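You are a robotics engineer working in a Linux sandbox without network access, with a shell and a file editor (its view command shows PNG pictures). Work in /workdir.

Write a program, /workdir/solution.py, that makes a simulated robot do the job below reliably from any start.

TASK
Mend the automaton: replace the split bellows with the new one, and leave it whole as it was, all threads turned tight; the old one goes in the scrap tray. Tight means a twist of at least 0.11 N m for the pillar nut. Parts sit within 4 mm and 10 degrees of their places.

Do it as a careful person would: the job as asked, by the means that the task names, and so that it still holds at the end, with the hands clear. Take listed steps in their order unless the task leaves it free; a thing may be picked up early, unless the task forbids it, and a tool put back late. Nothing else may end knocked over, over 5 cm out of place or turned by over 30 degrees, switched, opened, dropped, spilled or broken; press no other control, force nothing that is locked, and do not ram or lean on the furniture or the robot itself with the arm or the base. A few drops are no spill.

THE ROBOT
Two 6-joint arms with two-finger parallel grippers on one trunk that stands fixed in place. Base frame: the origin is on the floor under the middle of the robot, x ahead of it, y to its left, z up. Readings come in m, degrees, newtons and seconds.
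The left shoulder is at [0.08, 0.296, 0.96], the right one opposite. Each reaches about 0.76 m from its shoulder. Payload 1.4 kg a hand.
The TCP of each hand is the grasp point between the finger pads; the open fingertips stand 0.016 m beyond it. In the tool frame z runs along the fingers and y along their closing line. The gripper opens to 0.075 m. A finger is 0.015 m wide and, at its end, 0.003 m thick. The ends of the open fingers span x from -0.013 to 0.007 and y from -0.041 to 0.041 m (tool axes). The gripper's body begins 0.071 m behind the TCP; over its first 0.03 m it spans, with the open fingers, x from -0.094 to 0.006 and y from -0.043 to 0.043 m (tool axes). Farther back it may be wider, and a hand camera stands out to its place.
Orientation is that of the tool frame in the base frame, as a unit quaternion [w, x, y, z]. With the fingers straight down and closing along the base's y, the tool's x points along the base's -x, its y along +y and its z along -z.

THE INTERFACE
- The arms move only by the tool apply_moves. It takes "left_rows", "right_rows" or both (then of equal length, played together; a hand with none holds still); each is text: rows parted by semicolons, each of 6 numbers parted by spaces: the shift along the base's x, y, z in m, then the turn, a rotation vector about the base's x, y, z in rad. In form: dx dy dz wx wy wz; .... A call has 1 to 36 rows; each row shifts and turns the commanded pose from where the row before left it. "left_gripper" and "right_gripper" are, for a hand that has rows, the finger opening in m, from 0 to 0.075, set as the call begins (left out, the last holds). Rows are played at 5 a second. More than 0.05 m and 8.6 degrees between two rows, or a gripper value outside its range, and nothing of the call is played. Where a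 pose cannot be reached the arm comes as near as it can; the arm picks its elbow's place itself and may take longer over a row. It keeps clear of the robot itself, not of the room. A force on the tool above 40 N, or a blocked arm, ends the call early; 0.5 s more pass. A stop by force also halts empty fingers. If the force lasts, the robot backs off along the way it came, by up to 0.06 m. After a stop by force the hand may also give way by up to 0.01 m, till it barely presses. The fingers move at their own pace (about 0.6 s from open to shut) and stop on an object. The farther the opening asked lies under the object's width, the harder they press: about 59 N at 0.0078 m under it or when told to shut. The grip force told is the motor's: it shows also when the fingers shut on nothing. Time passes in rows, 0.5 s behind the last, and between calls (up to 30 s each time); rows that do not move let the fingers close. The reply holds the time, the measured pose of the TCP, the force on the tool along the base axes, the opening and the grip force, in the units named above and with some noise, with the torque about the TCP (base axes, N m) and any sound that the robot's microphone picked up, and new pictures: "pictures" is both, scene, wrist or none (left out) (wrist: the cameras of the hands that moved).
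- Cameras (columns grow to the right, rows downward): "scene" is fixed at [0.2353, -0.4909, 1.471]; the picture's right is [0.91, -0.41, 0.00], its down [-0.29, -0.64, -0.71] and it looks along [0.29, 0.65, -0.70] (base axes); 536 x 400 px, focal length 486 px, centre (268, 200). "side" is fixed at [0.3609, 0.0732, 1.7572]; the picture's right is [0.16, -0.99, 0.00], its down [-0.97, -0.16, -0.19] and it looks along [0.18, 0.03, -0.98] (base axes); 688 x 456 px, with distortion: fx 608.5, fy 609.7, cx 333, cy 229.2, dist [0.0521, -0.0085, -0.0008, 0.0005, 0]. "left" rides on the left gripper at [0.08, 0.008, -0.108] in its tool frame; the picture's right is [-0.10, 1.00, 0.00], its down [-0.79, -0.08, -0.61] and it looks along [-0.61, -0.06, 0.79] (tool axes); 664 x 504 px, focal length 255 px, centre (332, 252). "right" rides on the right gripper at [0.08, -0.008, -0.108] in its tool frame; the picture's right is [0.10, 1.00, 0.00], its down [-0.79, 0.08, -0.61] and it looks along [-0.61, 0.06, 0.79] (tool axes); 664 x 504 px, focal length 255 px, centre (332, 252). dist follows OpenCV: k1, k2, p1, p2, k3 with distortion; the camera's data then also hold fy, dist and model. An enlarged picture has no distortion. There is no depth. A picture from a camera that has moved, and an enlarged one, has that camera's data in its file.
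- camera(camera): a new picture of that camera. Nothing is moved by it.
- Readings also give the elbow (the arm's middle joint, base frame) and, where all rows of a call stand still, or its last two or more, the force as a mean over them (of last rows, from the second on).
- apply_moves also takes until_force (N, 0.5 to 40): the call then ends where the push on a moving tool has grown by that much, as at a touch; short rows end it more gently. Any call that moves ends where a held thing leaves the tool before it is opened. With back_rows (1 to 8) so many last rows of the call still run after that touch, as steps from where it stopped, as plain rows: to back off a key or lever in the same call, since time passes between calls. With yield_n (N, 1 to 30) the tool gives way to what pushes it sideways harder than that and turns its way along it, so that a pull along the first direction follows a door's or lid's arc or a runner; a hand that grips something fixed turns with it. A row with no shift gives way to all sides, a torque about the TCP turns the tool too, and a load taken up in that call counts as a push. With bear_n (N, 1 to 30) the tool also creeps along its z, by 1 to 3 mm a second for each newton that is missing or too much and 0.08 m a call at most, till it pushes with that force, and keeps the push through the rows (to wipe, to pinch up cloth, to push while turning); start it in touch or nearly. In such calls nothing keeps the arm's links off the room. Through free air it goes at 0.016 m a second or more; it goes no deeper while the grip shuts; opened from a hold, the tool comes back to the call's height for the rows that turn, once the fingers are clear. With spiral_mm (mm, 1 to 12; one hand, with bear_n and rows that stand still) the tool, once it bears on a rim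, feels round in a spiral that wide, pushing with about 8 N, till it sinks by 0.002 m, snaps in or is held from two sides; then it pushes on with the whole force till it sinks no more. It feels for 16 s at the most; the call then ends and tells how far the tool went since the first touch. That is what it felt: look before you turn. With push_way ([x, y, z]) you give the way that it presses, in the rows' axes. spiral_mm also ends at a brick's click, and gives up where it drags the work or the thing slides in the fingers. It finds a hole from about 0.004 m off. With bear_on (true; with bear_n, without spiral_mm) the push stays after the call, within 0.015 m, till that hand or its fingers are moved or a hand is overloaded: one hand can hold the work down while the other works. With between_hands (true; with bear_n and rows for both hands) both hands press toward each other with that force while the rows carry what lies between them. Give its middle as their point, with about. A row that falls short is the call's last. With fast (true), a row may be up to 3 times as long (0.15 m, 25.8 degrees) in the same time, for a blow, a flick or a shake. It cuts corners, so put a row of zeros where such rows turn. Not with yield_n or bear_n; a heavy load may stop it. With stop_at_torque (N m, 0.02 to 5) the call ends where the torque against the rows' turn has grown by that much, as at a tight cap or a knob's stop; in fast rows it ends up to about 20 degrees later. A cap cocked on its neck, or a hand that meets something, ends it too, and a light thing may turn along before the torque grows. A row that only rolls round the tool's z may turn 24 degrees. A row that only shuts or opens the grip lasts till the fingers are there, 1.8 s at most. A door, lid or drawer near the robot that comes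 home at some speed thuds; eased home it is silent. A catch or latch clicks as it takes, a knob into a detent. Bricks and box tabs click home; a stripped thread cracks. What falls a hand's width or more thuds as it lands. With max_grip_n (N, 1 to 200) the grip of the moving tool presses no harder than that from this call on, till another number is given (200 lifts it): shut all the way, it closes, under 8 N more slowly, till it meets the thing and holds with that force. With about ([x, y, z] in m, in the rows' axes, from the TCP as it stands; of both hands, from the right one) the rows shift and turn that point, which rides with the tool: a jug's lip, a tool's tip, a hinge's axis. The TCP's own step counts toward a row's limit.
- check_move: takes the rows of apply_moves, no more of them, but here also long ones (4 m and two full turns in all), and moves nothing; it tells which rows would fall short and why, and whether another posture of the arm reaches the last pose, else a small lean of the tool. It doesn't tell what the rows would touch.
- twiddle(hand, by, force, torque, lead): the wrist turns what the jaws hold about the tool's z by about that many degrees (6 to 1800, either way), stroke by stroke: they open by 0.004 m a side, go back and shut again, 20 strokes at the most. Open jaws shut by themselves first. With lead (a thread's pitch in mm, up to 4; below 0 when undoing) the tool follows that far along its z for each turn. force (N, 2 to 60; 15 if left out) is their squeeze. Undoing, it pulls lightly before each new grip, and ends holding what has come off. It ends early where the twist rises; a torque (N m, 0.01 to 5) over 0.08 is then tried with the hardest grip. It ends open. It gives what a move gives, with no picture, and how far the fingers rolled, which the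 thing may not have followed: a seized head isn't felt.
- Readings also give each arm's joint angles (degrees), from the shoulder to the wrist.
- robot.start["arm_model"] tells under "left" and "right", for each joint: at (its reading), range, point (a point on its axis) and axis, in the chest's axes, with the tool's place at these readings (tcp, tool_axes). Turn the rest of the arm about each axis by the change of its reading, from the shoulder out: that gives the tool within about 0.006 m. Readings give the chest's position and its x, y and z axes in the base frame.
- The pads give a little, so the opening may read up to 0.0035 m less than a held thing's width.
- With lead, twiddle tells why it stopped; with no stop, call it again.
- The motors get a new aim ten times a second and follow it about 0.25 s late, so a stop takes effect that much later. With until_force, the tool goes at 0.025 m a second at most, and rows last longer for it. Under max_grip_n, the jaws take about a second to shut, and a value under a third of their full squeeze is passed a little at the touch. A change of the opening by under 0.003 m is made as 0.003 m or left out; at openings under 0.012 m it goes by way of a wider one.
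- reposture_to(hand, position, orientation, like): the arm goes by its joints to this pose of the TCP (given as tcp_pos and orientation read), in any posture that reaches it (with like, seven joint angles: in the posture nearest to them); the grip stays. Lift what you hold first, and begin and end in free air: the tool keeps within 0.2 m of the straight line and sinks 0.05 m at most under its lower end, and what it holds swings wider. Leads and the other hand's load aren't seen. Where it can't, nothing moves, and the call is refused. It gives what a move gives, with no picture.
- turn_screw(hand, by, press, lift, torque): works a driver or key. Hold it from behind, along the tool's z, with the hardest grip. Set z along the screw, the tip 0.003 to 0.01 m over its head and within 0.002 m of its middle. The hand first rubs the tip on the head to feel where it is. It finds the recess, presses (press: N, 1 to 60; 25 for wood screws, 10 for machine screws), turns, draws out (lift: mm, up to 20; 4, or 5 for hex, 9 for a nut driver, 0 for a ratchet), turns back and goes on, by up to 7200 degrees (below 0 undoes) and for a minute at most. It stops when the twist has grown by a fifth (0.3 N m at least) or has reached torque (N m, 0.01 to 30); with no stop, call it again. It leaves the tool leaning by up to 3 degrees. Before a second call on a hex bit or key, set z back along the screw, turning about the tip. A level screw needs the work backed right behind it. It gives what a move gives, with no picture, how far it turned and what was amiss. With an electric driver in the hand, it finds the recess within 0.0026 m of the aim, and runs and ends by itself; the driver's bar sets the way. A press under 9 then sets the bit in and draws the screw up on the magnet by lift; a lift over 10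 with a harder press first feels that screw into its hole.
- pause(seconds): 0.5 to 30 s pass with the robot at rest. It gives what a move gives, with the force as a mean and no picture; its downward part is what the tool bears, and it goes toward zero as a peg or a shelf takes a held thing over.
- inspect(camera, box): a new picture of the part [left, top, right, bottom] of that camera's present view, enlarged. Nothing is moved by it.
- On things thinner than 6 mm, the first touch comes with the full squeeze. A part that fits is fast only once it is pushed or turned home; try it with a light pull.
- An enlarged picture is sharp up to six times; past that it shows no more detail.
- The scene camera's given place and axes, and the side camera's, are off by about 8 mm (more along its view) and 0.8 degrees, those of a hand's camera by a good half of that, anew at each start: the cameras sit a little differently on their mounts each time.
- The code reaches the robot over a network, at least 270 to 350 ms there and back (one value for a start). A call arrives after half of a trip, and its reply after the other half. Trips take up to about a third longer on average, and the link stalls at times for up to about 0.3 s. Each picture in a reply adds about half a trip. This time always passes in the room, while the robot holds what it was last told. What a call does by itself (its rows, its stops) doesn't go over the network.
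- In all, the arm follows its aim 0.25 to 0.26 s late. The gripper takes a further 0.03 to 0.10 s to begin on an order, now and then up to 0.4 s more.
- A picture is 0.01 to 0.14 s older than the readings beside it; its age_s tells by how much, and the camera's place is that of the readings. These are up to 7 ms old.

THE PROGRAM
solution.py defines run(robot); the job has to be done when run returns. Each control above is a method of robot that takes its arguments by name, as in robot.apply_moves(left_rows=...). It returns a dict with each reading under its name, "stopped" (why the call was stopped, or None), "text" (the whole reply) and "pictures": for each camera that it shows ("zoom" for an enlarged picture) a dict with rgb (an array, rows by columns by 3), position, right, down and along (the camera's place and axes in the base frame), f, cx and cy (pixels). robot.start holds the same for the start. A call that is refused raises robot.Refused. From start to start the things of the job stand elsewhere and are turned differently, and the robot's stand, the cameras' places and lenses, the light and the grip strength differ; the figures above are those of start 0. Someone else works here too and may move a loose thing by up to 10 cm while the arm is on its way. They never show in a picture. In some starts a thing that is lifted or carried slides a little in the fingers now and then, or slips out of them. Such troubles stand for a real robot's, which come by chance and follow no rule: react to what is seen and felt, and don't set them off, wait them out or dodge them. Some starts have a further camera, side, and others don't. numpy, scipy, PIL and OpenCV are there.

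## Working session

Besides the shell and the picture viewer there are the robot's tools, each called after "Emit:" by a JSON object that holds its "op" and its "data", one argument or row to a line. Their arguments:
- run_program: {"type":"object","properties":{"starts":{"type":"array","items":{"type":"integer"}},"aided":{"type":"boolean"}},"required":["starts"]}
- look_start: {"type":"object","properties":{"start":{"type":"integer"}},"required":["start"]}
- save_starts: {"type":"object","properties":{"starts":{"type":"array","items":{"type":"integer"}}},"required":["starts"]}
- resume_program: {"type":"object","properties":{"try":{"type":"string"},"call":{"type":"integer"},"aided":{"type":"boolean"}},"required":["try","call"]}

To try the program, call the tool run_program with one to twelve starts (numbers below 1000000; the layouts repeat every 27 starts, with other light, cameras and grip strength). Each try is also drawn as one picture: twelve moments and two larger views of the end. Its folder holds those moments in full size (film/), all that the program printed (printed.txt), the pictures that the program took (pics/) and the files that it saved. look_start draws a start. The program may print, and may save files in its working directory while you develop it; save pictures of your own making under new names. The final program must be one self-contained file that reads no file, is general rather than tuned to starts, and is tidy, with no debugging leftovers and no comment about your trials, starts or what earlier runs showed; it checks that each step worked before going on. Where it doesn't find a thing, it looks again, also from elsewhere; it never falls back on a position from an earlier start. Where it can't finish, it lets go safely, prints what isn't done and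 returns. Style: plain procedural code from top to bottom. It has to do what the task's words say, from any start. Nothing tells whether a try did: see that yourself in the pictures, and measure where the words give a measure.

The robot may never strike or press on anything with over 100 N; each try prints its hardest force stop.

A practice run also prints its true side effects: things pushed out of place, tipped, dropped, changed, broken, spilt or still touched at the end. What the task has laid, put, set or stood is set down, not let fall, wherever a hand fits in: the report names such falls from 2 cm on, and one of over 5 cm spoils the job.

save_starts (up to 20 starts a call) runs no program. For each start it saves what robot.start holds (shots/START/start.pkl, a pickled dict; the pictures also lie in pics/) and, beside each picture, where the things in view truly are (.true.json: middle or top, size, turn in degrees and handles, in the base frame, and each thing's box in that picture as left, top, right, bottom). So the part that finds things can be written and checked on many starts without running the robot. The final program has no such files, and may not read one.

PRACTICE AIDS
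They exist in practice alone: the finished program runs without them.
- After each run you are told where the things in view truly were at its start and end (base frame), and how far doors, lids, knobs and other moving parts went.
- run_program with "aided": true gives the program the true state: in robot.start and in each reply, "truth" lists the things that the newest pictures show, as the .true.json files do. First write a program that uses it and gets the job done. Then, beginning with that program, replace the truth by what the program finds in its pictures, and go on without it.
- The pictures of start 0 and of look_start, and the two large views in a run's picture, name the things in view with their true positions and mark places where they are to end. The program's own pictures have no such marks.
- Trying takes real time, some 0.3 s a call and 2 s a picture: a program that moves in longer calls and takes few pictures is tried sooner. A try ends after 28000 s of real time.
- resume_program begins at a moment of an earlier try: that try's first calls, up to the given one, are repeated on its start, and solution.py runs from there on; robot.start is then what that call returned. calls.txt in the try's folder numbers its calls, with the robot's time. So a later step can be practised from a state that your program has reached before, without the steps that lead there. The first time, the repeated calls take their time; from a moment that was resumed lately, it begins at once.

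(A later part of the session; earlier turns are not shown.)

Emit:
{"op": "run_program", "data": {
  "starts": [108,109,110,111,112,114,118,120,121,125,126,127],
  "aided": false
}}

```text
start 108: the program ran to its end; ended at 1926 s after 876 calls; force stops 0; side effects: none; picture: runs/028_start108/film.png
truly, at the start (base frame, m): great wheel middle [0.538, 0.17, 0.772], turned -90.0 degrees; song pinion middle [0.519, 0.139, 0.774], turned -90.0 degrees; new bellows middle [0.635, 0.173, 0.765], turned 129.0 degrees; top plate middle [0.53, 0.14, 0.809], turned -90.0 degrees; pillar nut middle [0.53, 0.202, 0.811], turned -90.0 degrees; pillar nut middle [0.53, 0.078, 0.811], turned -90.0 degrees; clockwork finch middle [0.531, 0.152, 0.837], turned -90.0 degrees; split bellows middle [0.53, 0.104, 0.789], turned -90.0 degrees; scrap top [0.476, -0.131, 0.744], turned -54.0 degrees; scrap tray middle [0.476, -0.131, 0.751], turned -54.0 degrees; movement bed middle [0.53, 0.14, 0.779], turned -90.0 degrees; finch rest middle [0.554, 0.423, 0.749], turned -87.0 degrees
truly, at the end (base frame, m): great wheel middle [0.537, 0.17, 0.772], turned -90.0 degrees; song pinion middle [0.518, 0.139, 0.774], turned -89.0 degrees; new bellows middle [0.529, 0.105, 0.789], turned 91.0 degrees; top plate middle [0.529, 0.14, 0.809], turned -90.0 degrees; pillar nut middle [0.528, 0.202, 0.811], turned 130.0 degrees; pillar nut middle [0.53, 0.078, 0.811], turned 118.0 degrees; clockwork finch middle [0.53, 0.152, 0.837], turned -90.0 degrees; split bellows middle [0.482, -0.128, 0.769], turned -99.0 degrees; scrap top [0.476, -0.131, 0.744], turned -54.0 degrees; scrap tray middle [0.476, -0.131, 0.751], turned -54.0 degrees; finch rest middle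 [0.554, 0.423, 0.749], turned -87.0 degrees; movement bed middle [0.529, 0.14, 0.779], turned -89.0 degrees
Trying again: the left nut has slipped out of the fingers.
Trying again: the tray can't be found.
Trying again: the tray can't be found.
The bellows is changed and both nuts are tight.

start 109: the program ran to its end; ended at 1544 s after 737 calls; force stops 0; side effects: none; picture: runs/028_start109/film.png
truly, at the start (base frame, m): great wheel middle [0.438, 0.07, 0.772], turned -90.0 degrees; song pinion middle [0.419, 0.038, 0.774], turned -90.0 degrees; new bellows middle [0.566, -0.008, 0.765], turned 123.0 degrees; top plate middle [0.43, 0.04, 0.809], turned -90.0 degrees; pillar nut middle [0.43, 0.102, 0.811], turned -90.0 degrees; pillar nut middle [0.43, -0.022, 0.811], turned -90.0 degrees; clockwork finch middle [0.431, 0.052, 0.837], turned -90.0 degrees; split bellows middle [0.43, 0.004, 0.789], turned -90.0 degrees; scrap top [0.48, -0.212, 0.744], turned -68.0 degrees; finch rest middle [0.399, 0.261, 0.749], turned -116.0 degrees; movement bed middle [0.43, 0.04, 0.779], turned -90.0 degrees; scrap tray middle [0.48, -0.212, 0.751], turned -68.0 degrees
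truly, at the end (base frame, m): great wheel middle [0.437, 0.07, 0.772], turned -90.0 degrees; song pinion middle [0.418, 0.038, 0.774], turned -90.0 degrees; new bellows middle [0.429, 0.004, 0.789], turned 90.0 degrees; top plate middle [0.429, 0.04, 0.809], turned -90.0 degrees; pillar nut middle [0.429, 0.102, 0.811], turned 110.0 degrees; pillar nut middle [0.429, -0.022, 0.811], turned 123.0 degrees; clockwork finch middle [0.431, 0.052, 0.837], turned -90.0 degrees; split bellows middle [0.484, -0.211, 0.769], turned -128.0 degrees; scrap top [0.48, -0.212, 0.744], turned -68.0 degrees; finch rest middle [0.399, 0.261, 0.749], turned -116.0 degrees; scrap tray middle [0.48, -0.212, 0.751], turned -68.0 degrees; movement bed middle [0.429, 0.04, 0.779], turned -90.0 degrees
The bellows is changed and both nuts are tight.

start 110: the program ran to its end; ended at 1472 s after 707 calls; force stops 0; side effects: none; picture: runs/028_start110/film.png
truly, at the start (base frame, m): great wheel middle [0.438, 0.07, 0.772], turned -90.0 degrees; song pinion middle [0.419, 0.038, 0.774], turned -90.0 degrees; new bellows middle [0.495, 0.216, 0.765], turned 3.0 degrees; top plate middle [0.43, 0.04, 0.809], turned -90.0 degrees; pillar nut middle [0.43, 0.102, 0.811], turned -90.0 degrees; pillar nut middle [0.43, -0.022, 0.811], turned -90.0 degrees; clockwork finch middle [0.431, 0.052, 0.837], turned -90.0 degrees; split bellows middle [0.43, 0.004, 0.789], turned -90.0 degrees; scrap top [0.422, -0.25, 0.744], turned -75.0 degrees; movement bed middle [0.43, 0.04, 0.779], turned -90.0 degrees; scrap tray middle [0.422, -0.25, 0.751], turned -75.0 degrees; finch rest middle [0.412, 0.282, 0.749], turned -106.0 degrees; automaton leaflet middle [0.663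, -0.004, 0.873], turned -95.0 degrees
truly, at the end (base frame, m): great wheel middle [0.437, 0.069, 0.772], turned -90.0 degrees; song pinion middle [0.418, 0.038, 0.774], turned -90.0 degrees; new bellows middle [0.429, 0.004, 0.789], turned -90.0 degrees; top plate middle [0.429, 0.039, 0.809], turned -90.0 degrees; pillar nut middle [0.428, 0.101, 0.811], turned 100.0 degrees; pillar nut middle [0.428, -0.023, 0.811], turned 171.0 degrees; clockwork finch middle [0.43, 0.051, 0.837], turned -90.0 degrees; split bellows middle [0.425, -0.25, 0.769], turned -120.0 degrees; scrap top [0.422, -0.25, 0.744], turned -75.0 degrees; finch rest middle [0.412, 0.282, 0.749], turned -106.0 degrees; scrap tray middle [0.422, -0.25, 0.751], turned -75.0 degrees; movement bed middle [0.428, 0.039, 0.779], turned -90.0 degrees
The bellows is changed and both nuts are tight.

start 111: the program ran to its end; ended at 1646 s after 742 calls; force stops 0; side effects: none; picture: runs/028_start111/film.png
truly, at the start (base frame, m): great wheel middle [0.438, 0.17, 0.772], turned -90.0 degrees; song pinion middle [0.419, 0.138, 0.774], turned -90.0 degrees; new bellows middle [0.567, 0.299, 0.765], turned 65.0 degrees; top plate middle [0.43, 0.14, 0.809], turned -90.0 degrees; pillar nut middle [0.43, 0.202, 0.811], turned -90.0 degrees; pillar nut middle [0.43, 0.078, 0.811], turned -90.0 degrees; clockwork finch middle [0.431, 0.152, 0.837], turned -90.0 degrees; split bellows middle [0.43, 0.104, 0.789], turned -90.0 degrees; scrap top [0.355, -0.166, 0.744], turned -65.0 degrees; finch rest middle [0.329, 0.31, 0.749], turned -92.0 degrees; scrap tray middle [0.355, -0.166, 0.751], turned -65.0 degrees; movement bed middle [0.43, 0.14, 0.779], turned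 -90.0 degrees
truly, at the end (base frame, m): great wheel middle [0.438, 0.17, 0.772], turned -90.0 degrees; song pinion middle [0.42, 0.138, 0.774], turned -90.0 degrees; new bellows middle [0.43, 0.104, 0.789], turned 90.0 degrees; top plate middle [0.43, 0.14, 0.809], turned -90.0 degrees; pillar nut middle [0.43, 0.202, 0.811], turned 111.0 degrees; pillar nut middle [0.431, 0.078, 0.811], turned 168.0 degrees; clockwork finch middle [0.431, 0.152, 0.837], turned -88.0 degrees; split bellows middle [0.358, -0.166, 0.769], turned -110.0 degrees; scrap top [0.355, -0.166, 0.744], turned -65.0 degrees; finch rest middle [0.329, 0.31, 0.749], turned -92.0 degrees; scrap tray middle [0.355, -0.166, 0.751], turned -65.0 degrees; movement bed middle [0.431, 0.14, 0.779], turned -90.0 degrees
The bellows is changed and both nuts are tight.

start 112: the program ran to its end; ended at 1559 s after 734 calls; force stops 0; side effects: none; picture: runs/028_start112/film.png
truly, at the start (base frame, m): great wheel middle [0.538, 0.17, 0.772], turned -90.0 degrees; song pinion middle [0.519, 0.138, 0.774], turned -90.0 degrees; new bellows middle [0.602, 0.292, 0.765], turned -114.0 degrees; top plate middle [0.53, 0.14, 0.809], turned -90.0 degrees; pillar nut middle [0.53, 0.202, 0.811], turned -90.0 degrees; pillar nut middle [0.53, 0.078, 0.811], turned -90.0 degrees; clockwork finch middle [0.531, 0.152, 0.837], turned -90.0 degrees; split bellows middle [0.53, 0.104, 0.789], turned -90.0 degrees; scrap top [0.499, -0.168, 0.744], turned -106.0 degrees; finch rest middle [0.41, 0.369, 0.749], turned -85.0 degrees; scrap tray middle [0.499, -0.168, 0.751], turned -106.0 degrees; movement bed middle [0.53, 0.14, 0.779], turned -90.0 degrees
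truly, at the end (base frame, m): great wheel middle [0.538, 0.17, 0.772], turned -90.0 degrees; song pinion middle [0.519, 0.138, 0.774], turned -90.0 degrees; new bellows middle [0.529, 0.104, 0.789], turned -90.0 degrees; top plate middle [0.53, 0.139, 0.809], turned -90.0 degrees; pillar nut middle [0.53, 0.202, 0.811], turned 155.0 degrees; pillar nut middle [0.53, 0.078, 0.811], turned 162.0 degrees; clockwork finch middle [0.531, 0.151, 0.837], turned -91.0 degrees; split bellows middle [0.506, -0.165, 0.769], turned -105.0 degrees; scrap top [0.499, -0.168, 0.744], turned -106.0 degrees; finch rest middle [0.41, 0.369, 0.749], turned -85.0 degrees; scrap tray middle [0.499, -0.168, 0.751], turned -106.0 degrees; movement bed middle [0.53, 0.14, 0.779], turned -90.0 degrees
The bellows is changed and both nuts are tight.

start 114: the program ran to its end; ended at 1570 s after 707 calls; force stops 0; side effects: none; picture: runs/028_start114/film.png
truly, at the start (base frame, m): great wheel middle [0.438, 0.12, 0.772], turned -90.0 degrees; song pinion middle [0.419, 0.089, 0.774], turned -90.0 degrees; new bellows middle [0.473, 0.292, 0.765], turned 116.0 degrees; top plate middle [0.43, 0.09, 0.809], turned -90.0 degrees; pillar nut middle [0.43, 0.152, 0.811], turned -90.0 degrees; pillar nut middle [0.43, 0.028, 0.811], turned -90.0 degrees; clockwork finch middle [0.431, 0.102, 0.837], turned -90.0 degrees; split bellows middle [0.43, 0.054, 0.789], turned -90.0 degrees; scrap top [0.456, -0.204, 0.744], turned -64.0 degrees; finch rest middle [0.289, 0.312, 0.749], turned -117.0 degrees; movement bed middle [0.43, 0.09, 0.779], turned -90.0 degrees; scrap tray middle [0.456, -0.204, 0.751], turned -64.0 degrees
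truly, at the end (base frame, m): great wheel middle [0.438, 0.12, 0.772], turned -90.0 degrees; song pinion middle [0.419, 0.089, 0.774], turned -90.0 degrees; new bellows middle [0.43, 0.055, 0.789], turned 91.0 degrees; top plate middle [0.43, 0.091, 0.809], turned -90.0 degrees; pillar nut middle [0.429, 0.152, 0.811], turned 159.0 degrees; pillar nut middle [0.43, 0.028, 0.811], turned -168.0 degrees; clockwork finch middle [0.431, 0.103, 0.837], turned -91.0 degrees; split bellows middle [0.459, -0.205, 0.769], turned -124.0 degrees; scrap top [0.456, -0.204, 0.744], turned -64.0 degrees; finch rest middle [0.289, 0.312, 0.749], turned -117.0 degrees; scrap tray middle [0.456, -0.204, 0.751], turned -64.0 degrees; movement bed middle [0.43, 0.09, 0.779], turned -89.0 degrees
The bellows is changed and both nuts are tight.

start 118: the program ran to its end; ended at 1516 s after 701 calls; force stops 0; side effects: none; picture: runs/028_start118/film.png
truly, at the start (base frame, m): great wheel middle [0.438, 0.12, 0.772], turned -90.0 degrees; song pinion middle [0.419, 0.089, 0.774], turned -90.0 degrees; new bellows middle [0.547, 0.197, 0.765], turned 46.0 degrees; top plate middle [0.43, 0.09, 0.809], turned -90.0 degrees; pillar nut middle [0.43, 0.152, 0.811], turned -90.0 degrees; pillar nut middle [0.43, 0.028, 0.811], turned -90.0 degrees; clockwork finch middle [0.431, 0.102, 0.837], turned -90.0 degrees; split bellows middle [0.43, 0.054, 0.789], turned -90.0 degrees; scrap top [0.455, -0.169, 0.744], turned -59.0 degrees; finch rest middle [0.286, 0.286, 0.749], turned -56.0 degrees; movement bed middle [0.43, 0.09, 0.779], turned -90.0 degrees; scrap tray middle [0.455, -0.169, 0.751], turned -59.0 degrees
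truly, at the end (base frame, m): great wheel middle [0.434, 0.12, 0.772], turned -89.0 degrees; song pinion middle [0.416, 0.088, 0.774], turned -89.0 degrees; new bellows middle [0.427, 0.054, 0.789], turned 91.0 degrees; top plate middle [0.427, 0.089, 0.809], turned -89.0 degrees; pillar nut middle [0.425, 0.152, 0.811], turned 140.0 degrees; pillar nut middle [0.428, 0.028, 0.811], turned 148.0 degrees; clockwork finch middle [0.427, 0.101, 0.837], turned -90.0 degrees; split bellows middle [0.459, -0.168, 0.769], turned -119.0 degrees; scrap top [0.455, -0.169, 0.744], turned -59.0 degrees; finch rest middle [0.286, 0.286, 0.749], turned -56.0 degrees; scrap tray middle [0.455, -0.169, 0.751], turned -59.0 degrees; movement bed middle [0.427, 0.09, 0.779], turned -89.0 degrees
The bellows is changed and both nuts are tight.

start 120: the program ran to its end; ended at 1198 s after 553 calls; force stops 0; side effects: none; picture: runs/028_start120/film.png
truly, at the start (base frame, m): great wheel middle [0.538, 0.12, 0.772], turned -90.0 degrees; song pinion middle [0.519, 0.088, 0.774], turned -90.0 degrees; new bellows middle [0.668, 0.172, 0.765], turned -118.0 degrees; top plate middle [0.53, 0.09, 0.809], turned -90.0 degrees; pillar nut middle [0.53, 0.152, 0.811], turned -90.0 degrees; pillar nut middle [0.53, 0.028, 0.811], turned -90.0 degrees; clockwork finch middle [0.531, 0.102, 0.837], turned -90.0 degrees; split bellows middle [0.53, 0.054, 0.789], turned -90.0 degrees; scrap top [0.576, -0.166, 0.744], turned -64.0 degrees; movement bed middle [0.53, 0.09, 0.779], turned -90.0 degrees; finch rest middle [0.558, 0.326, 0.749], turned -74.0 degrees; scrap tray middle [0.576, -0.166, 0.751], turned -64.0 degrees
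truly, at the end (base frame, m): great wheel middle [0.575, 0.12, 0.772], turned -120.0 degrees; song pinion middle [0.544, 0.102, 0.774], turned -120.0 degrees; new bellows middle [0.668, 0.172, 0.765], turned -118.0 degrees; top plate middle [0.554, 0.098, 0.809], turned -120.0 degrees; pillar nut middle [0.479, 0.24, 0.747], turned 147.0 degrees; pillar nut middle [0.473, -0.046, 0.747], turned 2.0 degrees; clockwork finch middle [0.561, 0.107, 0.837], turned -120.0 degrees; split bellows middle [0.536, 0.067, 0.789], turned -120.0 degrees; scrap top [0.576, -0.166, 0.744], turned -64.0 degrees; finch rest middle [0.558, 0.326, 0.749], turned -74.0 degrees; scrap tray middle [0.576, -0.166, 0.751], turned -64.0 degrees; movement bed middle [0.554, 0.098, 0.779], turned -120.0 degrees
Trying again: the left nut can't be turned.
Trying again: the left nut is stuck.
Trying again: the left nut can't be turned.
Trying again: the right nut can't be turned.
Trying again: the right nut can't be turned.
Trying again: the right nut is stuck.
Trying again: the hand can't get at the plate.
Trying again: the hand can't get at the plate.
Trying again: the hand can't get at the plate.
Trying again: the hand can't get at the plate.
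Trying again: the hand can't get at the plate.
Stopped: the hand can't get at the plate. Not done: lift off the top plate; put the split bellows in the tray; put in the new bellows; put back the top plate; screw on the left nut; screw on the right nut; see the finch in its place.

start 121: the program ran to its end; ended at 1669 s after 837 calls; force stops 0; side effects: none; picture: runs/028_start121/film.png
truly, at the start (base frame, m): great wheel middle [0.438, 0.12, 0.772], turned -90.0 degrees; song pinion middle [0.419, 0.088, 0.774], turned -90.0 degrees; new bellows middle [0.526, 0.229, 0.765], turned -100.0 degrees; top plate middle [0.43, 0.09, 0.809], turned -90.0 degrees; pillar nut middle [0.43, 0.152, 0.811], turned -90.0 degrees; pillar nut middle [0.43, 0.028, 0.811], turned -90.0 degrees; clockwork finch middle [0.431, 0.102, 0.837], turned -90.0 degrees; split bellows middle [0.43, 0.054, 0.789], turned -90.0 degrees; scrap top [0.458, -0.12, 0.744], turned -104.0 degrees; finch rest middle [0.313, 0.206, 0.749], turned -84.0 degrees; movement bed middle [0.43, 0.09, 0.779], turned -90.0 degrees; scrap tray middle [0.458, -0.12, 0.751], turned -104.0 degrees
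truly, at the end (base frame, m): great wheel middle [0.436, 0.12, 0.772], turned -89.0 degrees; song pinion middle [0.418, 0.088, 0.774], turned -89.0 degrees; new bellows middle [0.429, 0.054, 0.789], turned -89.0 degrees; top plate middle [0.429, 0.089, 0.809], turned -89.0 degrees; pillar nut middle [0.428, 0.152, 0.811], turned 145.0 degrees; pillar nut middle [0.43, 0.028, 0.811], turned -169.0 degrees; clockwork finch middle [0.43, 0.102, 0.837], turned -90.0 degrees; split bellows middle [0.458, -0.117, 0.769], turned -104.0 degrees; scrap top [0.458, -0.12, 0.744], turned -104.0 degrees; finch rest middle [0.313, 0.206, 0.749], turned -84.0 degrees; scrap tray middle [0.458, -0.12, 0.751], turned -104.0 degrees; movement bed middle [0.429, 0.09, 0.779], turned -89.0 degrees
Trying again: the plate won't go into its place.
The bellows is changed and both nuts are tight.

start 125: the program ran to its end; ended at 1541 s after 744 calls; force stops 0; side effects: none; picture: runs/028_start125/film.png
truly, at the start (base frame, m): great wheel middle [0.488, 0.12, 0.772], turned -90.0 degrees; song pinion middle [0.469, 0.088, 0.774], turned -90.0 degrees; new bellows middle [0.619, 0.119, 0.765], turned -32.0 degrees; top plate middle [0.48, 0.09, 0.809], turned -90.0 degrees; pillar nut middle [0.48, 0.152, 0.811], turned -90.0 degrees; pillar nut middle [0.48, 0.028, 0.811], turned -90.0 degrees; clockwork finch middle [0.481, 0.102, 0.837], turned -90.0 degrees; split bellows middle [0.48, 0.054, 0.789], turned -90.0 degrees; scrap top [0.542, -0.224, 0.744], turned -114.0 degrees; movement bed middle [0.48, 0.09, 0.779], turned -90.0 degrees; finch rest middle [0.514, 0.298, 0.749], turned -121.0 degrees; scrap tray middle [0.542, -0.224, 0.751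], turned -114.0 degrees
truly, at the end (base frame, m): great wheel middle [0.489, 0.121, 0.772], turned -90.0 degrees; song pinion middle [0.47, 0.089, 0.774], turned -90.0 degrees; new bellows middle [0.481, 0.055, 0.789], turned -90.0 degrees; top plate middle [0.481, 0.09, 0.809], turned -90.0 degrees; pillar nut middle [0.481, 0.153, 0.811], turned 78.0 degrees; pillar nut middle [0.48, 0.029, 0.811], turned 158.0 degrees; clockwork finch middle [0.482, 0.102, 0.837], turned -89.0 degrees; split bellows middle [0.547, -0.225, 0.769], turned -129.0 degrees; scrap top [0.542, -0.224, 0.744], turned -114.0 degrees; finch rest middle [0.514, 0.298, 0.749], turned -121.0 degrees; scrap tray middle [0.542, -0.224, 0.751], turned -114.0 degrees; movement bed middle [0.481, 0.091, 0.779], turned -90.0 degrees
Trying again: the left arm was stopped on its way.
The bellows is changed and both nuts are tight.

start 126: the program ran to its end; ended at 1594 s after 741 calls; force stops 0; side effects: none; picture: runs/028_start126/film.png
truly, at the start (base frame, m): great wheel middle [0.488, 0.07, 0.772], turned -90.0 degrees; song pinion middle [0.469, 0.038, 0.774], turned -90.0 degrees; new bellows middle [0.5, 0.167, 0.765], turned 159.0 degrees; top plate middle [0.48, 0.04, 0.809], turned -90.0 degrees; pillar nut middle [0.48, 0.102, 0.811], turned -90.0 degrees; pillar nut middle [0.48, -0.022, 0.811], turned -90.0 degrees; clockwork finch middle [0.481, 0.052, 0.837], turned -90.0 degrees; split bellows middle [0.48, 0.004, 0.789], turned -90.0 degrees; scrap top [0.444, -0.298, 0.744], turned -73.0 degrees; finch rest middle [0.468, 0.274, 0.749], turned -104.0 degrees; scrap tray middle [0.444, -0.298, 0.751], turned -73.0 degrees; movement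 bed middle [0.48, 0.04, 0.779], turned -90.0 degrees
truly, at the end (base frame, m): great wheel middle [0.487, 0.07, 0.772], turned -89.0 degrees; song pinion middle [0.468, 0.038, 0.774], turned -89.0 degrees; new bellows middle [0.479, 0.004, 0.789], turned 91.0 degrees; top plate middle [0.479, 0.04, 0.809], turned -89.0 degrees; pillar nut middle [0.478, 0.102, 0.811], turned 110.0 degrees; pillar nut middle [0.48, -0.022, 0.811], turned 157.0 degrees; clockwork finch middle [0.48, 0.051, 0.837], turned -91.0 degrees; split bellows middle [0.446, -0.298, 0.769], turned -118.0 degrees; scrap top [0.444, -0.298, 0.744], turned -73.0 degrees; scrap tray middle [0.444, -0.298, 0.751], turned -73.0 degrees; finch rest middle [0.468, 0.274, 0.749], turned -104.0 degrees; movement bed middle [0.479, 0.04, 0.779], turned -89.0 degrees
The bellows is changed and both nuts are tight.

start 127: the program ran to its end; ended at 1603 s after 748 calls; force stops 0; side effects: none; picture: runs/028_start127/film.png
truly, at the start (base frame, m): great wheel middle [0.488, 0.07, 0.772], turned -90.0 degrees; song pinion middle [0.469, 0.038, 0.774], turned -90.0 degrees; new bellows middle [0.501, 0.22, 0.765], turned -157.0 degrees; top plate middle [0.48, 0.04, 0.809], turned -90.0 degrees; pillar nut middle [0.48, 0.102, 0.811], turned -90.0 degrees; pillar nut middle [0.48, -0.022, 0.811], turned -90.0 degrees; clockwork finch middle [0.481, 0.052, 0.837], turned -90.0 degrees; split bellows middle [0.48, 0.004, 0.789], turned -90.0 degrees; scrap top [0.38, -0.275, 0.744], turned -128.0 degrees; scrap tray middle [0.38, -0.275, 0.751], turned -128.0 degrees; movement bed middle [0.48, 0.04, 0.779], turned -90.0 degrees; finch rest middle [0.468, 0.316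, 0.749], turned -113.0 degrees
truly, at the end (base frame, m): great wheel middle [0.488, 0.069, 0.772], turned -90.0 degrees; song pinion middle [0.469, 0.038, 0.774], turned -90.0 degrees; new bellows middle [0.48, 0.004, 0.789], turned 91.0 degrees; top plate middle [0.481, 0.039, 0.809], turned -90.0 degrees; pillar nut middle [0.48, 0.101, 0.811], turned 31.0 degrees; pillar nut middle [0.481, -0.023, 0.811], turned 20.0 degrees; clockwork finch middle [0.482, 0.051, 0.837], turned -87.0 degrees; split bellows middle [0.383, -0.272, 0.769], turned -113.0 degrees; scrap top [0.38, -0.275, 0.744], turned -128.0 degrees; scrap tray middle [0.38, -0.275, 0.751], turned -128.0 degrees; finch rest middle [0.468, 0.316, 0.749], turned -113.0 degrees; movement bed middle [0.48, 0.039, 0.779], turned -90.0 degrees
The bellows is changed and both nuts are tight.
```

```bash
cd /workdir; head -150 runs/028_start120/log.txt | cut -c1-220
```

```text
tips [-0.16 78.7  -0.12]
mount [-1.12 -1.1  -0.84  0.    0.    0.  ]
tips [ 0.16 80.    0.12]
mount [ 0.1  -2.79 -2.84 -0.   -0.   -0.  ]
  go height 0.035
   comb 0.33 [0. 0. 1.] [523. 121.   0.]
   comb 0.10 [0. 0. 1.] [514.  67. -24.]
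   comb 0.24 [0. 0. 1.] [523. 123.   0.]
  #8 look l bed q 0.97 reach 0.015 [-14.9  21.3   8.8  -4.8  -2.1  -1.1]
FOUND bed [536.26 105.55 731.17   0.01   0.     1.15] [0. 0. 1.]
  #9 look l bed q 0.97 reach 0.025 [-0.3 -0.2 -0.3 -4.8 -2.3  0. ]
  go height 0.035
  #10 look l bed q 0.97 reach 0.012 [-2.8  2.6  0.1  0.2 -0.7 -0.1]
  go height 0.035
  #12 look l bed q 0.93 reach 0.012 [-1.1  4.  -2.6 -0.2 -0.9 -0.3]
  go height 0.035
  #14 look l bed q 0.82 reach 0.012 [ 4.7 -5.  -4.2  0.3 -0.6 -0.4]
  go height 0.035
  #16 look l bed q 0.96 reach 0.012 [-4.6  0.7  2.8  0.3  0.   0.4]
  go height 0.035
  #18 look l bed q 0.96 reach 0.012 [0.7 1.  0.4 0.1 0.1 0.2]
   comb 0.57 [0. 0. 1.] [674. 189. 150.]
   comb 0.22 [0. 0. 1.] [553. 306.  15.]
   comb 0.20 [0. 0. 1.] [528. 356. 135.]
   comb 0.58 [0. 0. 1.] [674. 191. 150.]
  #21 look l new bellows q 0.99 reach 0.015 [ 2.1 -0.4 -1.6  0.  -0.9  2.5]
   comb 0.17 [1. 0. 0.] [673. 185. -30.]
  #22 look l new bellows q 0.36 reach 0.015 [10.1 -0.  -7.2  0.1 -1.   2.9]
   comb 0.20 [1. 0. 0.] [678. 199.  60.]
  #23 look l new bellows q 0.44 reach 0.015 [ 2.5 -0.3 -1.8  0.2 -0.4  2.9]
FOUND new bellows [672.   190.7  725.71  -0.    -0.   152.47] [0. 0. 1.]
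CHECKPOINT 0 call 36 wall 218
===== lay_aside left nut 63.0
PLAN [ 47.  15. -57.  53.]
  go height 0.035
  #24 look l bed q 0.95 reach 0.012 [ 3.7 -2.8 -1.5 -0.1  0.4 -0.7]
  go height 0.125
  #25 look l bed q 0.96 reach 0.005 [ 1.3  0.2 -1.2  0.3  0.5 -0.2]
  go height 0.125
  #26 look l bed q 0.91 reach 0.005 [ 4.3 -0.  -3.  -0.2  0.5  0.1]
  go height 0.035
  #27 look l bed q 0.96 reach 0.012 [-0.7  1.2  0.5 -0.   0.  -0.1]
  #28 look l bed q 0.96 reach 0.005 [-0.6  0.6 -0.3 -0.2 -0.1  0. ]
  #29 look l bed q 0.92 reach 0.005 [ 0.2  0.  -0.6  0.   0.1  0. ]
 round  t 118.6 pinch [ 0.1 61.9 75.6] yaw 0 lag [1.3 0.3 3.2] F [-1.1, 0.4, -0.6] Tz 0.01 gap 0.0319 thing [ 0.  62.  64.3 -0.   0.   0. ] 
  #30 look l bed q 0.96 reach 0.005 [-1.2 -0.3  0.3  0.2  0.1  0. ]
  #31 look l bed q 0.97 reach 0.005 [-1.4  1.   1.1 -0.1 -0.1  0.2]
  #32 look l bed q 0.94 reach 0.005 [-0.3 -1.3 -0.6  0.  -0.  -0.2]
  #33 look l left nut q 0.96 reach 0.003 [ 0.3  0.2 -0.1 -0.3  0.2 -0. ]
  rise -0.08 (thought 0.00)
  #34 look l bed q 0.92 reach 0.005 [ 1.2  0.3  0.3 -0.  -0.1 -0.4]
  #35 look l left nut q 0.97 reach 0.003 [ 0.2  0.2 -0.2 -0.2  0.2  0. ]
  rise 2.27 (thought 2.44)
  #36 look l bed q 0.94 reach 0.005 [ 1.6  1.6 -0.4 -0.1 -0.1 -0.6]
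  #37 look l left nut q 0.95 reach 0.003 [-0.  -0.1 -0.2 -0.2 -0.2  0. ]
  rise 4.66 (thought 4.89)
STOP stopped in row 10 (left hand): the held thing left the tool; the commanded pose is now the measured one []
MISHAP the left nut can't be turned
===== lay_aside left nut 270.2
  #38 look l bed q 0.96 reach 0.012 [ 2.  -1.4  0.1  0.2  0.4 -1. ]
  #39 look l bed q 0.96 reach 0.005 [ 0.6  0.1 -0.2  0.   0.4 -0.8]
  #40 look l left nut q 0.98 reach 0.005 [ 0.2 -0.1 -0.7 -0.7  0.5  1.2]
HOLD left nut yaw -13 tilt 15 ease 1
  go height 0.035
  #41 look l bed q 0.87 reach 0.012 [ 2.9  0.8 -0.2  0.  -0.  -0.7]
  #42 look l bed q 0.88 reach 0.005 [-0.3  0.1  0.6 -0.1 -0.  -0.5]
  #43 look l bed q 0.89 reach 0.005 [ 0.1 -1.6 -0.3 -0.1  0.  -0.6]
 round  t 299.6 pinch [-0.7 62.2 78.5] yaw -14 lag [5.4 1.8 3.8] F [0.9, 0.4, -0.1] Tz 0.06 gap 0.032 thing [ 0.2 61.9 68.6 -0.7  0.5  1.2] 
 closed t 300.8 pinch [-0.8 61.9 78.6] yaw -14 lag [5.5 2.1 3.8] F [0.5, 0.0, -0.5] Tz 0.02 gap 0.0238 thing [ 0.2 61.9 68.6 -0.7  0.5  1.2] 
 lift   t 302.7 pinch [-0.8 61.9 78.9] yaw -14 lag [ 5.3  2.1 11.5] F [-2.9, 0.7, -4.8] Tz 0.05 gap 0.0238 thing [ 0.1 61.6 68.8 -0.7  0.6  1.2] 
 lift   t 304.7 pinch [-6.9 64.2 82.4] yaw -14 lag [11.2 -0.2 22.8] F [-7.8, 2.0, -9.7] Tz -0.02 gap 0.0238 thing [-6.3 64.  72.3  0.4  2.2  1. ] 
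MISHAP the left nut is stuck
===== lay_aside left nut 308.5
  #44 look l bed q 0.86 reach 0.012 [ 6.7 -1.9  0.3  0.1  0.1 -2.3]
  #45 look l bed q 0.87 reach 0.005 [ 0.7 -0.  -0.   0.1  0.1 -1.8]
  #46 look l left nut q 0.94 reach 0.005 [ 0.3 -0.4 -0.8 -0.   0.   0.1]
PLAN [ 49.  15. -67.  43.]
  go height 0.035
  #47 look l bed q 0.95 reach 0.012 [-0.6 -1.5  1.3 -0.1 -0.3 -1.9]
  go height 0.110
  #48 look l bed q 0.96 reach 0.005 [ 3.8 -0.4 -0.9  0.   0.3 -2.1]
  go height 0.125
  #49 look l bed q 0.96 reach 0.005 [ 1.3 -1.6 -0.4  0.2 -0.  -1.7]
  go height 0.125
  #50 look l bed q 0.95 reach 0.012 [-0.9  1.  -0.3 -0.2 -0.2 -1.3]
  #51 look l bed q 0.97 reach 0.005 [ 2.4 -0.8 -0.  -0.   0.  -1.5]
  #52 look l bed q 0.95 reach 0.005 [ 2.1  0.2 -0.6 -0.1 -0.  -1.5]
 round  t 369.5 pinch [-0.1 61.9 80.3] yaw -0 lag [4.9 2.3 0.9] F [6.8, -2.1, 0.9] Tz -0.06 gap 0.0317 thing [ 0.  62.  67.8 -0.   0.   0. ] 
  #53 look l bed q 0.97 reach 0.005 [-0.2  3.5  0.6 -0.4 -0.5 -0.6]
  #54 look l bed q 0.96 reach 0.005 [ 0.4 -1.5 -0.1  0.2  0.  -0.8]
  #55 look l bed q 0.95 reach 0.005 [ 1.3 -0.3 -0.2 -0.   0.  -0.9]
  #56 look l left nut q 0.98 reach 0.003 [ 0.2  0.3  0.8 -0.3 -0.3  0.1]
  rise 4.30 (thought 3.51)
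  #57 look l bed q 0.92 reach 0.005 [ 1.7  1.4  1.   0.1 -0.1 -0.9]
  #58 look l left nut q 0.95 reach 0.003 [-0.   0.  -0.5 -0.2  0.1  0. ]
  rise 4.52 (thought 5.00)
STOP stopped in row 10 (left hand): the held thing left the tool; the commanded pose is now the measured one []
MISHAP the left nut can't be turned
===== lay_aside left nut 460.3
  #59 look l bed q 0.90 reach 0.012 [ 9.  -2.7  0.3  0.2  0.  -3.8]
  #60 look l bed q 0.89 reach 0.005 [ 0.9 -0.2 -0.1  0.2  0.2 -3.2]
  #61 look l left nut q 0.98 reach 0.005 [-0.3 -1.2  0.4 -1.5  0.2  0.3]
HOLD left nut yaw -14 tilt 15 ease 1
  go height 0.035
  #62 look l bed q 0.88 reach 0.012 [ 2.5 -1.2 -0.8  0.2  0.2 -3.2]
  #63 look l bed q 0.92 reach 0.005 [ 3.7 -0.8  0.5  0.2  0.1 -3.3]
  #64 look l bed q 0.92 reach 0.005 [ 1.5 -0.2 -0.5 -0.  -0.1 -3. ]
 round  t 489.8 pinch [-0.1 62.2 81.2] yaw -14 lag [ 0.9  2.7 -1.2] F [8.2, -3.4, 0.0] Tz 0.08 gap 0.032 thing [-0.3 60.8 69.7 -1.5  0.2  0.3] 
 closed t 491.1 pinch [-0.7 62.3 79.8] yaw -14 lag [1.5 2.6 0.2] F [2.1, -1.2, 0.7] Tz -0.01 gap 0.0232 thing [-0.3 60.8 69.7 -1.5  0.2  0.3] 
 lift   t 493.0 pinch [-1.2 62.2 80.1] yaw -14 lag [1.8 2.7 7.8] F [-3.5, 0.4, -3.8] Tz -0.05 gap 0.0226 thing [-0.5 61.7 70.  -1.5  0.4  0.2] 
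 lift   t 495.1 pinch [-2.2 62.5 96.6] yaw -14 lag [3.3 2.5 6.5] F [0.0, -0.8, -1.3] Tz -0.02 gap 0.0224 thing [-1.6 62.  86.5 -1.2  0.9  0.3] 
 lift   t 496.7 pinch [  0.3  63.2 106. ] yaw -14 lag [2.3 1.7 4.2] F [8.7, -2.7, 1.0] Tz 0.02 gap 0.0224 thing [ 1.  62.8 95.9 -1.4  0.   0.7] 
 lift   t 498.4 pinch [ -1.1  61.8 110.7] yaw -14 lag [2.7 2.3 5.4] F [0.0, -0.3, -1.0] Tz 0.04 gap 0.0224 thing [ -0.4  61.3 100.6  -1.7   0.2   0.4] 
SPOT [-23.24 150.5   -0.02  -0.01  -0.     0.41]
  go height 0.080
  #65 look l bed q 0.89 reach 0.012 [ 7.2  4.4  0.8 -0.  -0.4 -1.6]
  #66 look l left nut q 0.98 reach 0.002 [ 0.4  0.1 -0.9  0.7 -0.4  0.1]
 sink   t 510.5 pinch [-25.6 149.4  28.7] yaw -14 lag [ 1.6  2.2 -1.9] F [-2.1, 0.4, 0.6] Tz -0.03 gap 0.0224 thing [-24.7 149.1  17.6  -0.1   0.6   0.4] 
 sink   t 511.6 pinch [-26.8 149.8  24.8] yaw -14 lag [3.4 2.4 0. ] F [1.7, 0.1, -0.6] Tz 0.03 gap 0.0224 thing [-25.8 149.6  13.8  -0.1   0.5   0.3] 
 sink   t 512.6 pinch [-25.9 149.7  23.9] yaw -14 lag [ 3.5  2.8 -1.1] F [-3.3, 0.1, -0.4] Tz 0.01 gap 0.0224 thing [-24.9 149.5  12.8  -0.1   0.3   0.3] 
 sink   t 513.6 pinch [-25.5 150.3  21. ] yaw -14 lag [ 3.8  2.6 -0.3] F [-1.5, -0.1, 0.4] Tz 0.02 gap 0.0224 thing [-24.5 150.1   9.9  -0.1   0.5   0.4] 
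 sink   t 514.7 pinch [-23.1 149.8  19.2] yaw -14 lag [ 1.8  3.2 -0.4] F [-1.6, 0.3, 0.5] Tz 0.0 gap 0.0224 thing [-22.  149.6   8.1   0.2  -0.1   0.4] 
 sink   t 515.7 pinch [-23.1 150.   18.5] yaw -14 lag [ 1.3  3.4 -1.7] F [1.7, 0.6, 0.4] Tz 0.03 gap 0.0224 thing [-21.9 149.8   7.4   0.2  -0.2   0.4] 
 sink   t 516.7 pinch [-23.9 150.7  16.3] yaw -14 lag [ 1.7  3.1 -1.6] F [0.9, -0.1, 0.8] Tz 0.01 gap 0.0224 thing [-22.8 150.4   5.3  -0.3  -0.    0.4] 
 sink   t 517.8 pinch [-23.6 150.9  14.6] yaw -14 lag [ 1.3  2.9 -1.9] F [0.5, -1.6, 1.1] Tz 0.03 gap 0.0224 thing [-22.5 150.6   3.6  -0.3  -0.    0.5] 
 sink   t 518.9 pinch [-24.2 150.6  12.4] yaw -14 lag [ 1.6  3.1 -1.7] F [-0.3, 0.2, -0.2] Tz -0.01 gap 0.0224 thing [-23.1 150.4   1.3  -0.1  -0.1   0.5] 
 sink   t 519.9 pinch [-23.7 150.4  10.5] yaw -14 lag [ 1.   3.2 -1.8] F [-0.3, 0.3, 0.6] Tz 0.0 gap 0.0224 thing [-22.6 150.2  -0.6  -0.1  -0.1   0.5] 
 sink   t 521.0 pinch [-23.6 150.9  10.4] yaw -14 lag [ 0.7  2.9 -3.8] F [-0.4, -0.1, 1.7] Tz 0.03 gap 0.0224 thing [-22.5 150.7  -0.6  -0.1  -0.1   0.5] 
 sink   t 522.0 pinch [-23.6 150.5  10.3] yaw -14 lag [ 0.4  3.1 -5.7] F [-0.1, -0.4, 3.3] Tz 0.0 gap 0.0224 thing [-22.5 150.3  -0.7  -0.2  -0.1   0.5] 
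 sink   t 523.1 pinch [-23.7 150.   10.4] yaw -14 lag [ 0.2  3.6 -7.8] F [-0.3, -0.3, 3.8] Tz 0.0 gap 0.0224 thing [-22.6 149.8  -0.7   0.2  -0.2   0.4] 
 sink   t 524.2 pinch [-23.6 150.2  10.4] yaw -14 lag [-0.2  3.7 -9.8] F [-1.5, -0.8, 4.4] Tz 0.02 gap 0.0224 thing [-22.5 150.   -0.6   0.2  -0.2   0.4] 
 open   t 526.9 pinch [-24.3 147.5  10.6] yaw -14 lag [ 0.6  2.5 -1.4] F [-0.7, 0.5, -0.2] Tz 0.01 gap 0.0324 thing [-24.3 147.1  -0.6   0.1   0.5   0.4] 
  #68 look l left nut q 0.99 reach 0.005 [-0.4  0.1  1.1  0.5  0.2 -1.8]
CHECKPOINT 1 call 247 wall 873
===== lay_aside right nut 528.8
PLAN [-11.  30. -89.  21.]
  go height 0.155
  #69 look l bed q 0.94 reach 0.012 [-0.4 -2.4 -1.1 -0.2  0.9 -3.8]
  go height 0.035
  #70 look l bed q 0.95 reach 0.005 [ 1.9 -6.3 -1.3  0.1  0.1 -3.7]
  go height 0.110
  #71 look l bed q 0.61 reach 0.005 [ 5.4  0.   3.2 -0.9  2.6 -3. ]
  #72 look l bed q 0.83 reach 0.015 [ 5.3 -1.   0.   0.2 -0.2 -2.5]
  go height 0.035
  #73 look l bed q 0.94 reach 0.012 [ 1.1 -0.4  0.1 -0.3  0.3 -2.2]
  #74 look l bed q 0.96 reach 0.005 [-0.5  1.4  1.  -0.  -0.1 -1.9]
  #75 look l bed q 0.92 reach 0.005 [ 0.  -0.   0.5 -0.1  0.  -1.1]
 round  t 577.7 pinch [ -0.  -61.6  75.9] yaw -0 lag [2.1 2.8 1.5] F [-2.0, 1.6, -0.7] Tz -0.05 gap 0.0324 thing [  0.  -62.   64.3  -0.    0.    0. ] 
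  #76 look l bed q 0.98 reach 0.005 [ 2.6 -1.  -0.2  0.4  0.  -1.9]
  #77 look l bed q 0.82 reach 0.005 [ 1.3  1.  -0.9  0.  -0.1 -0.8]
```

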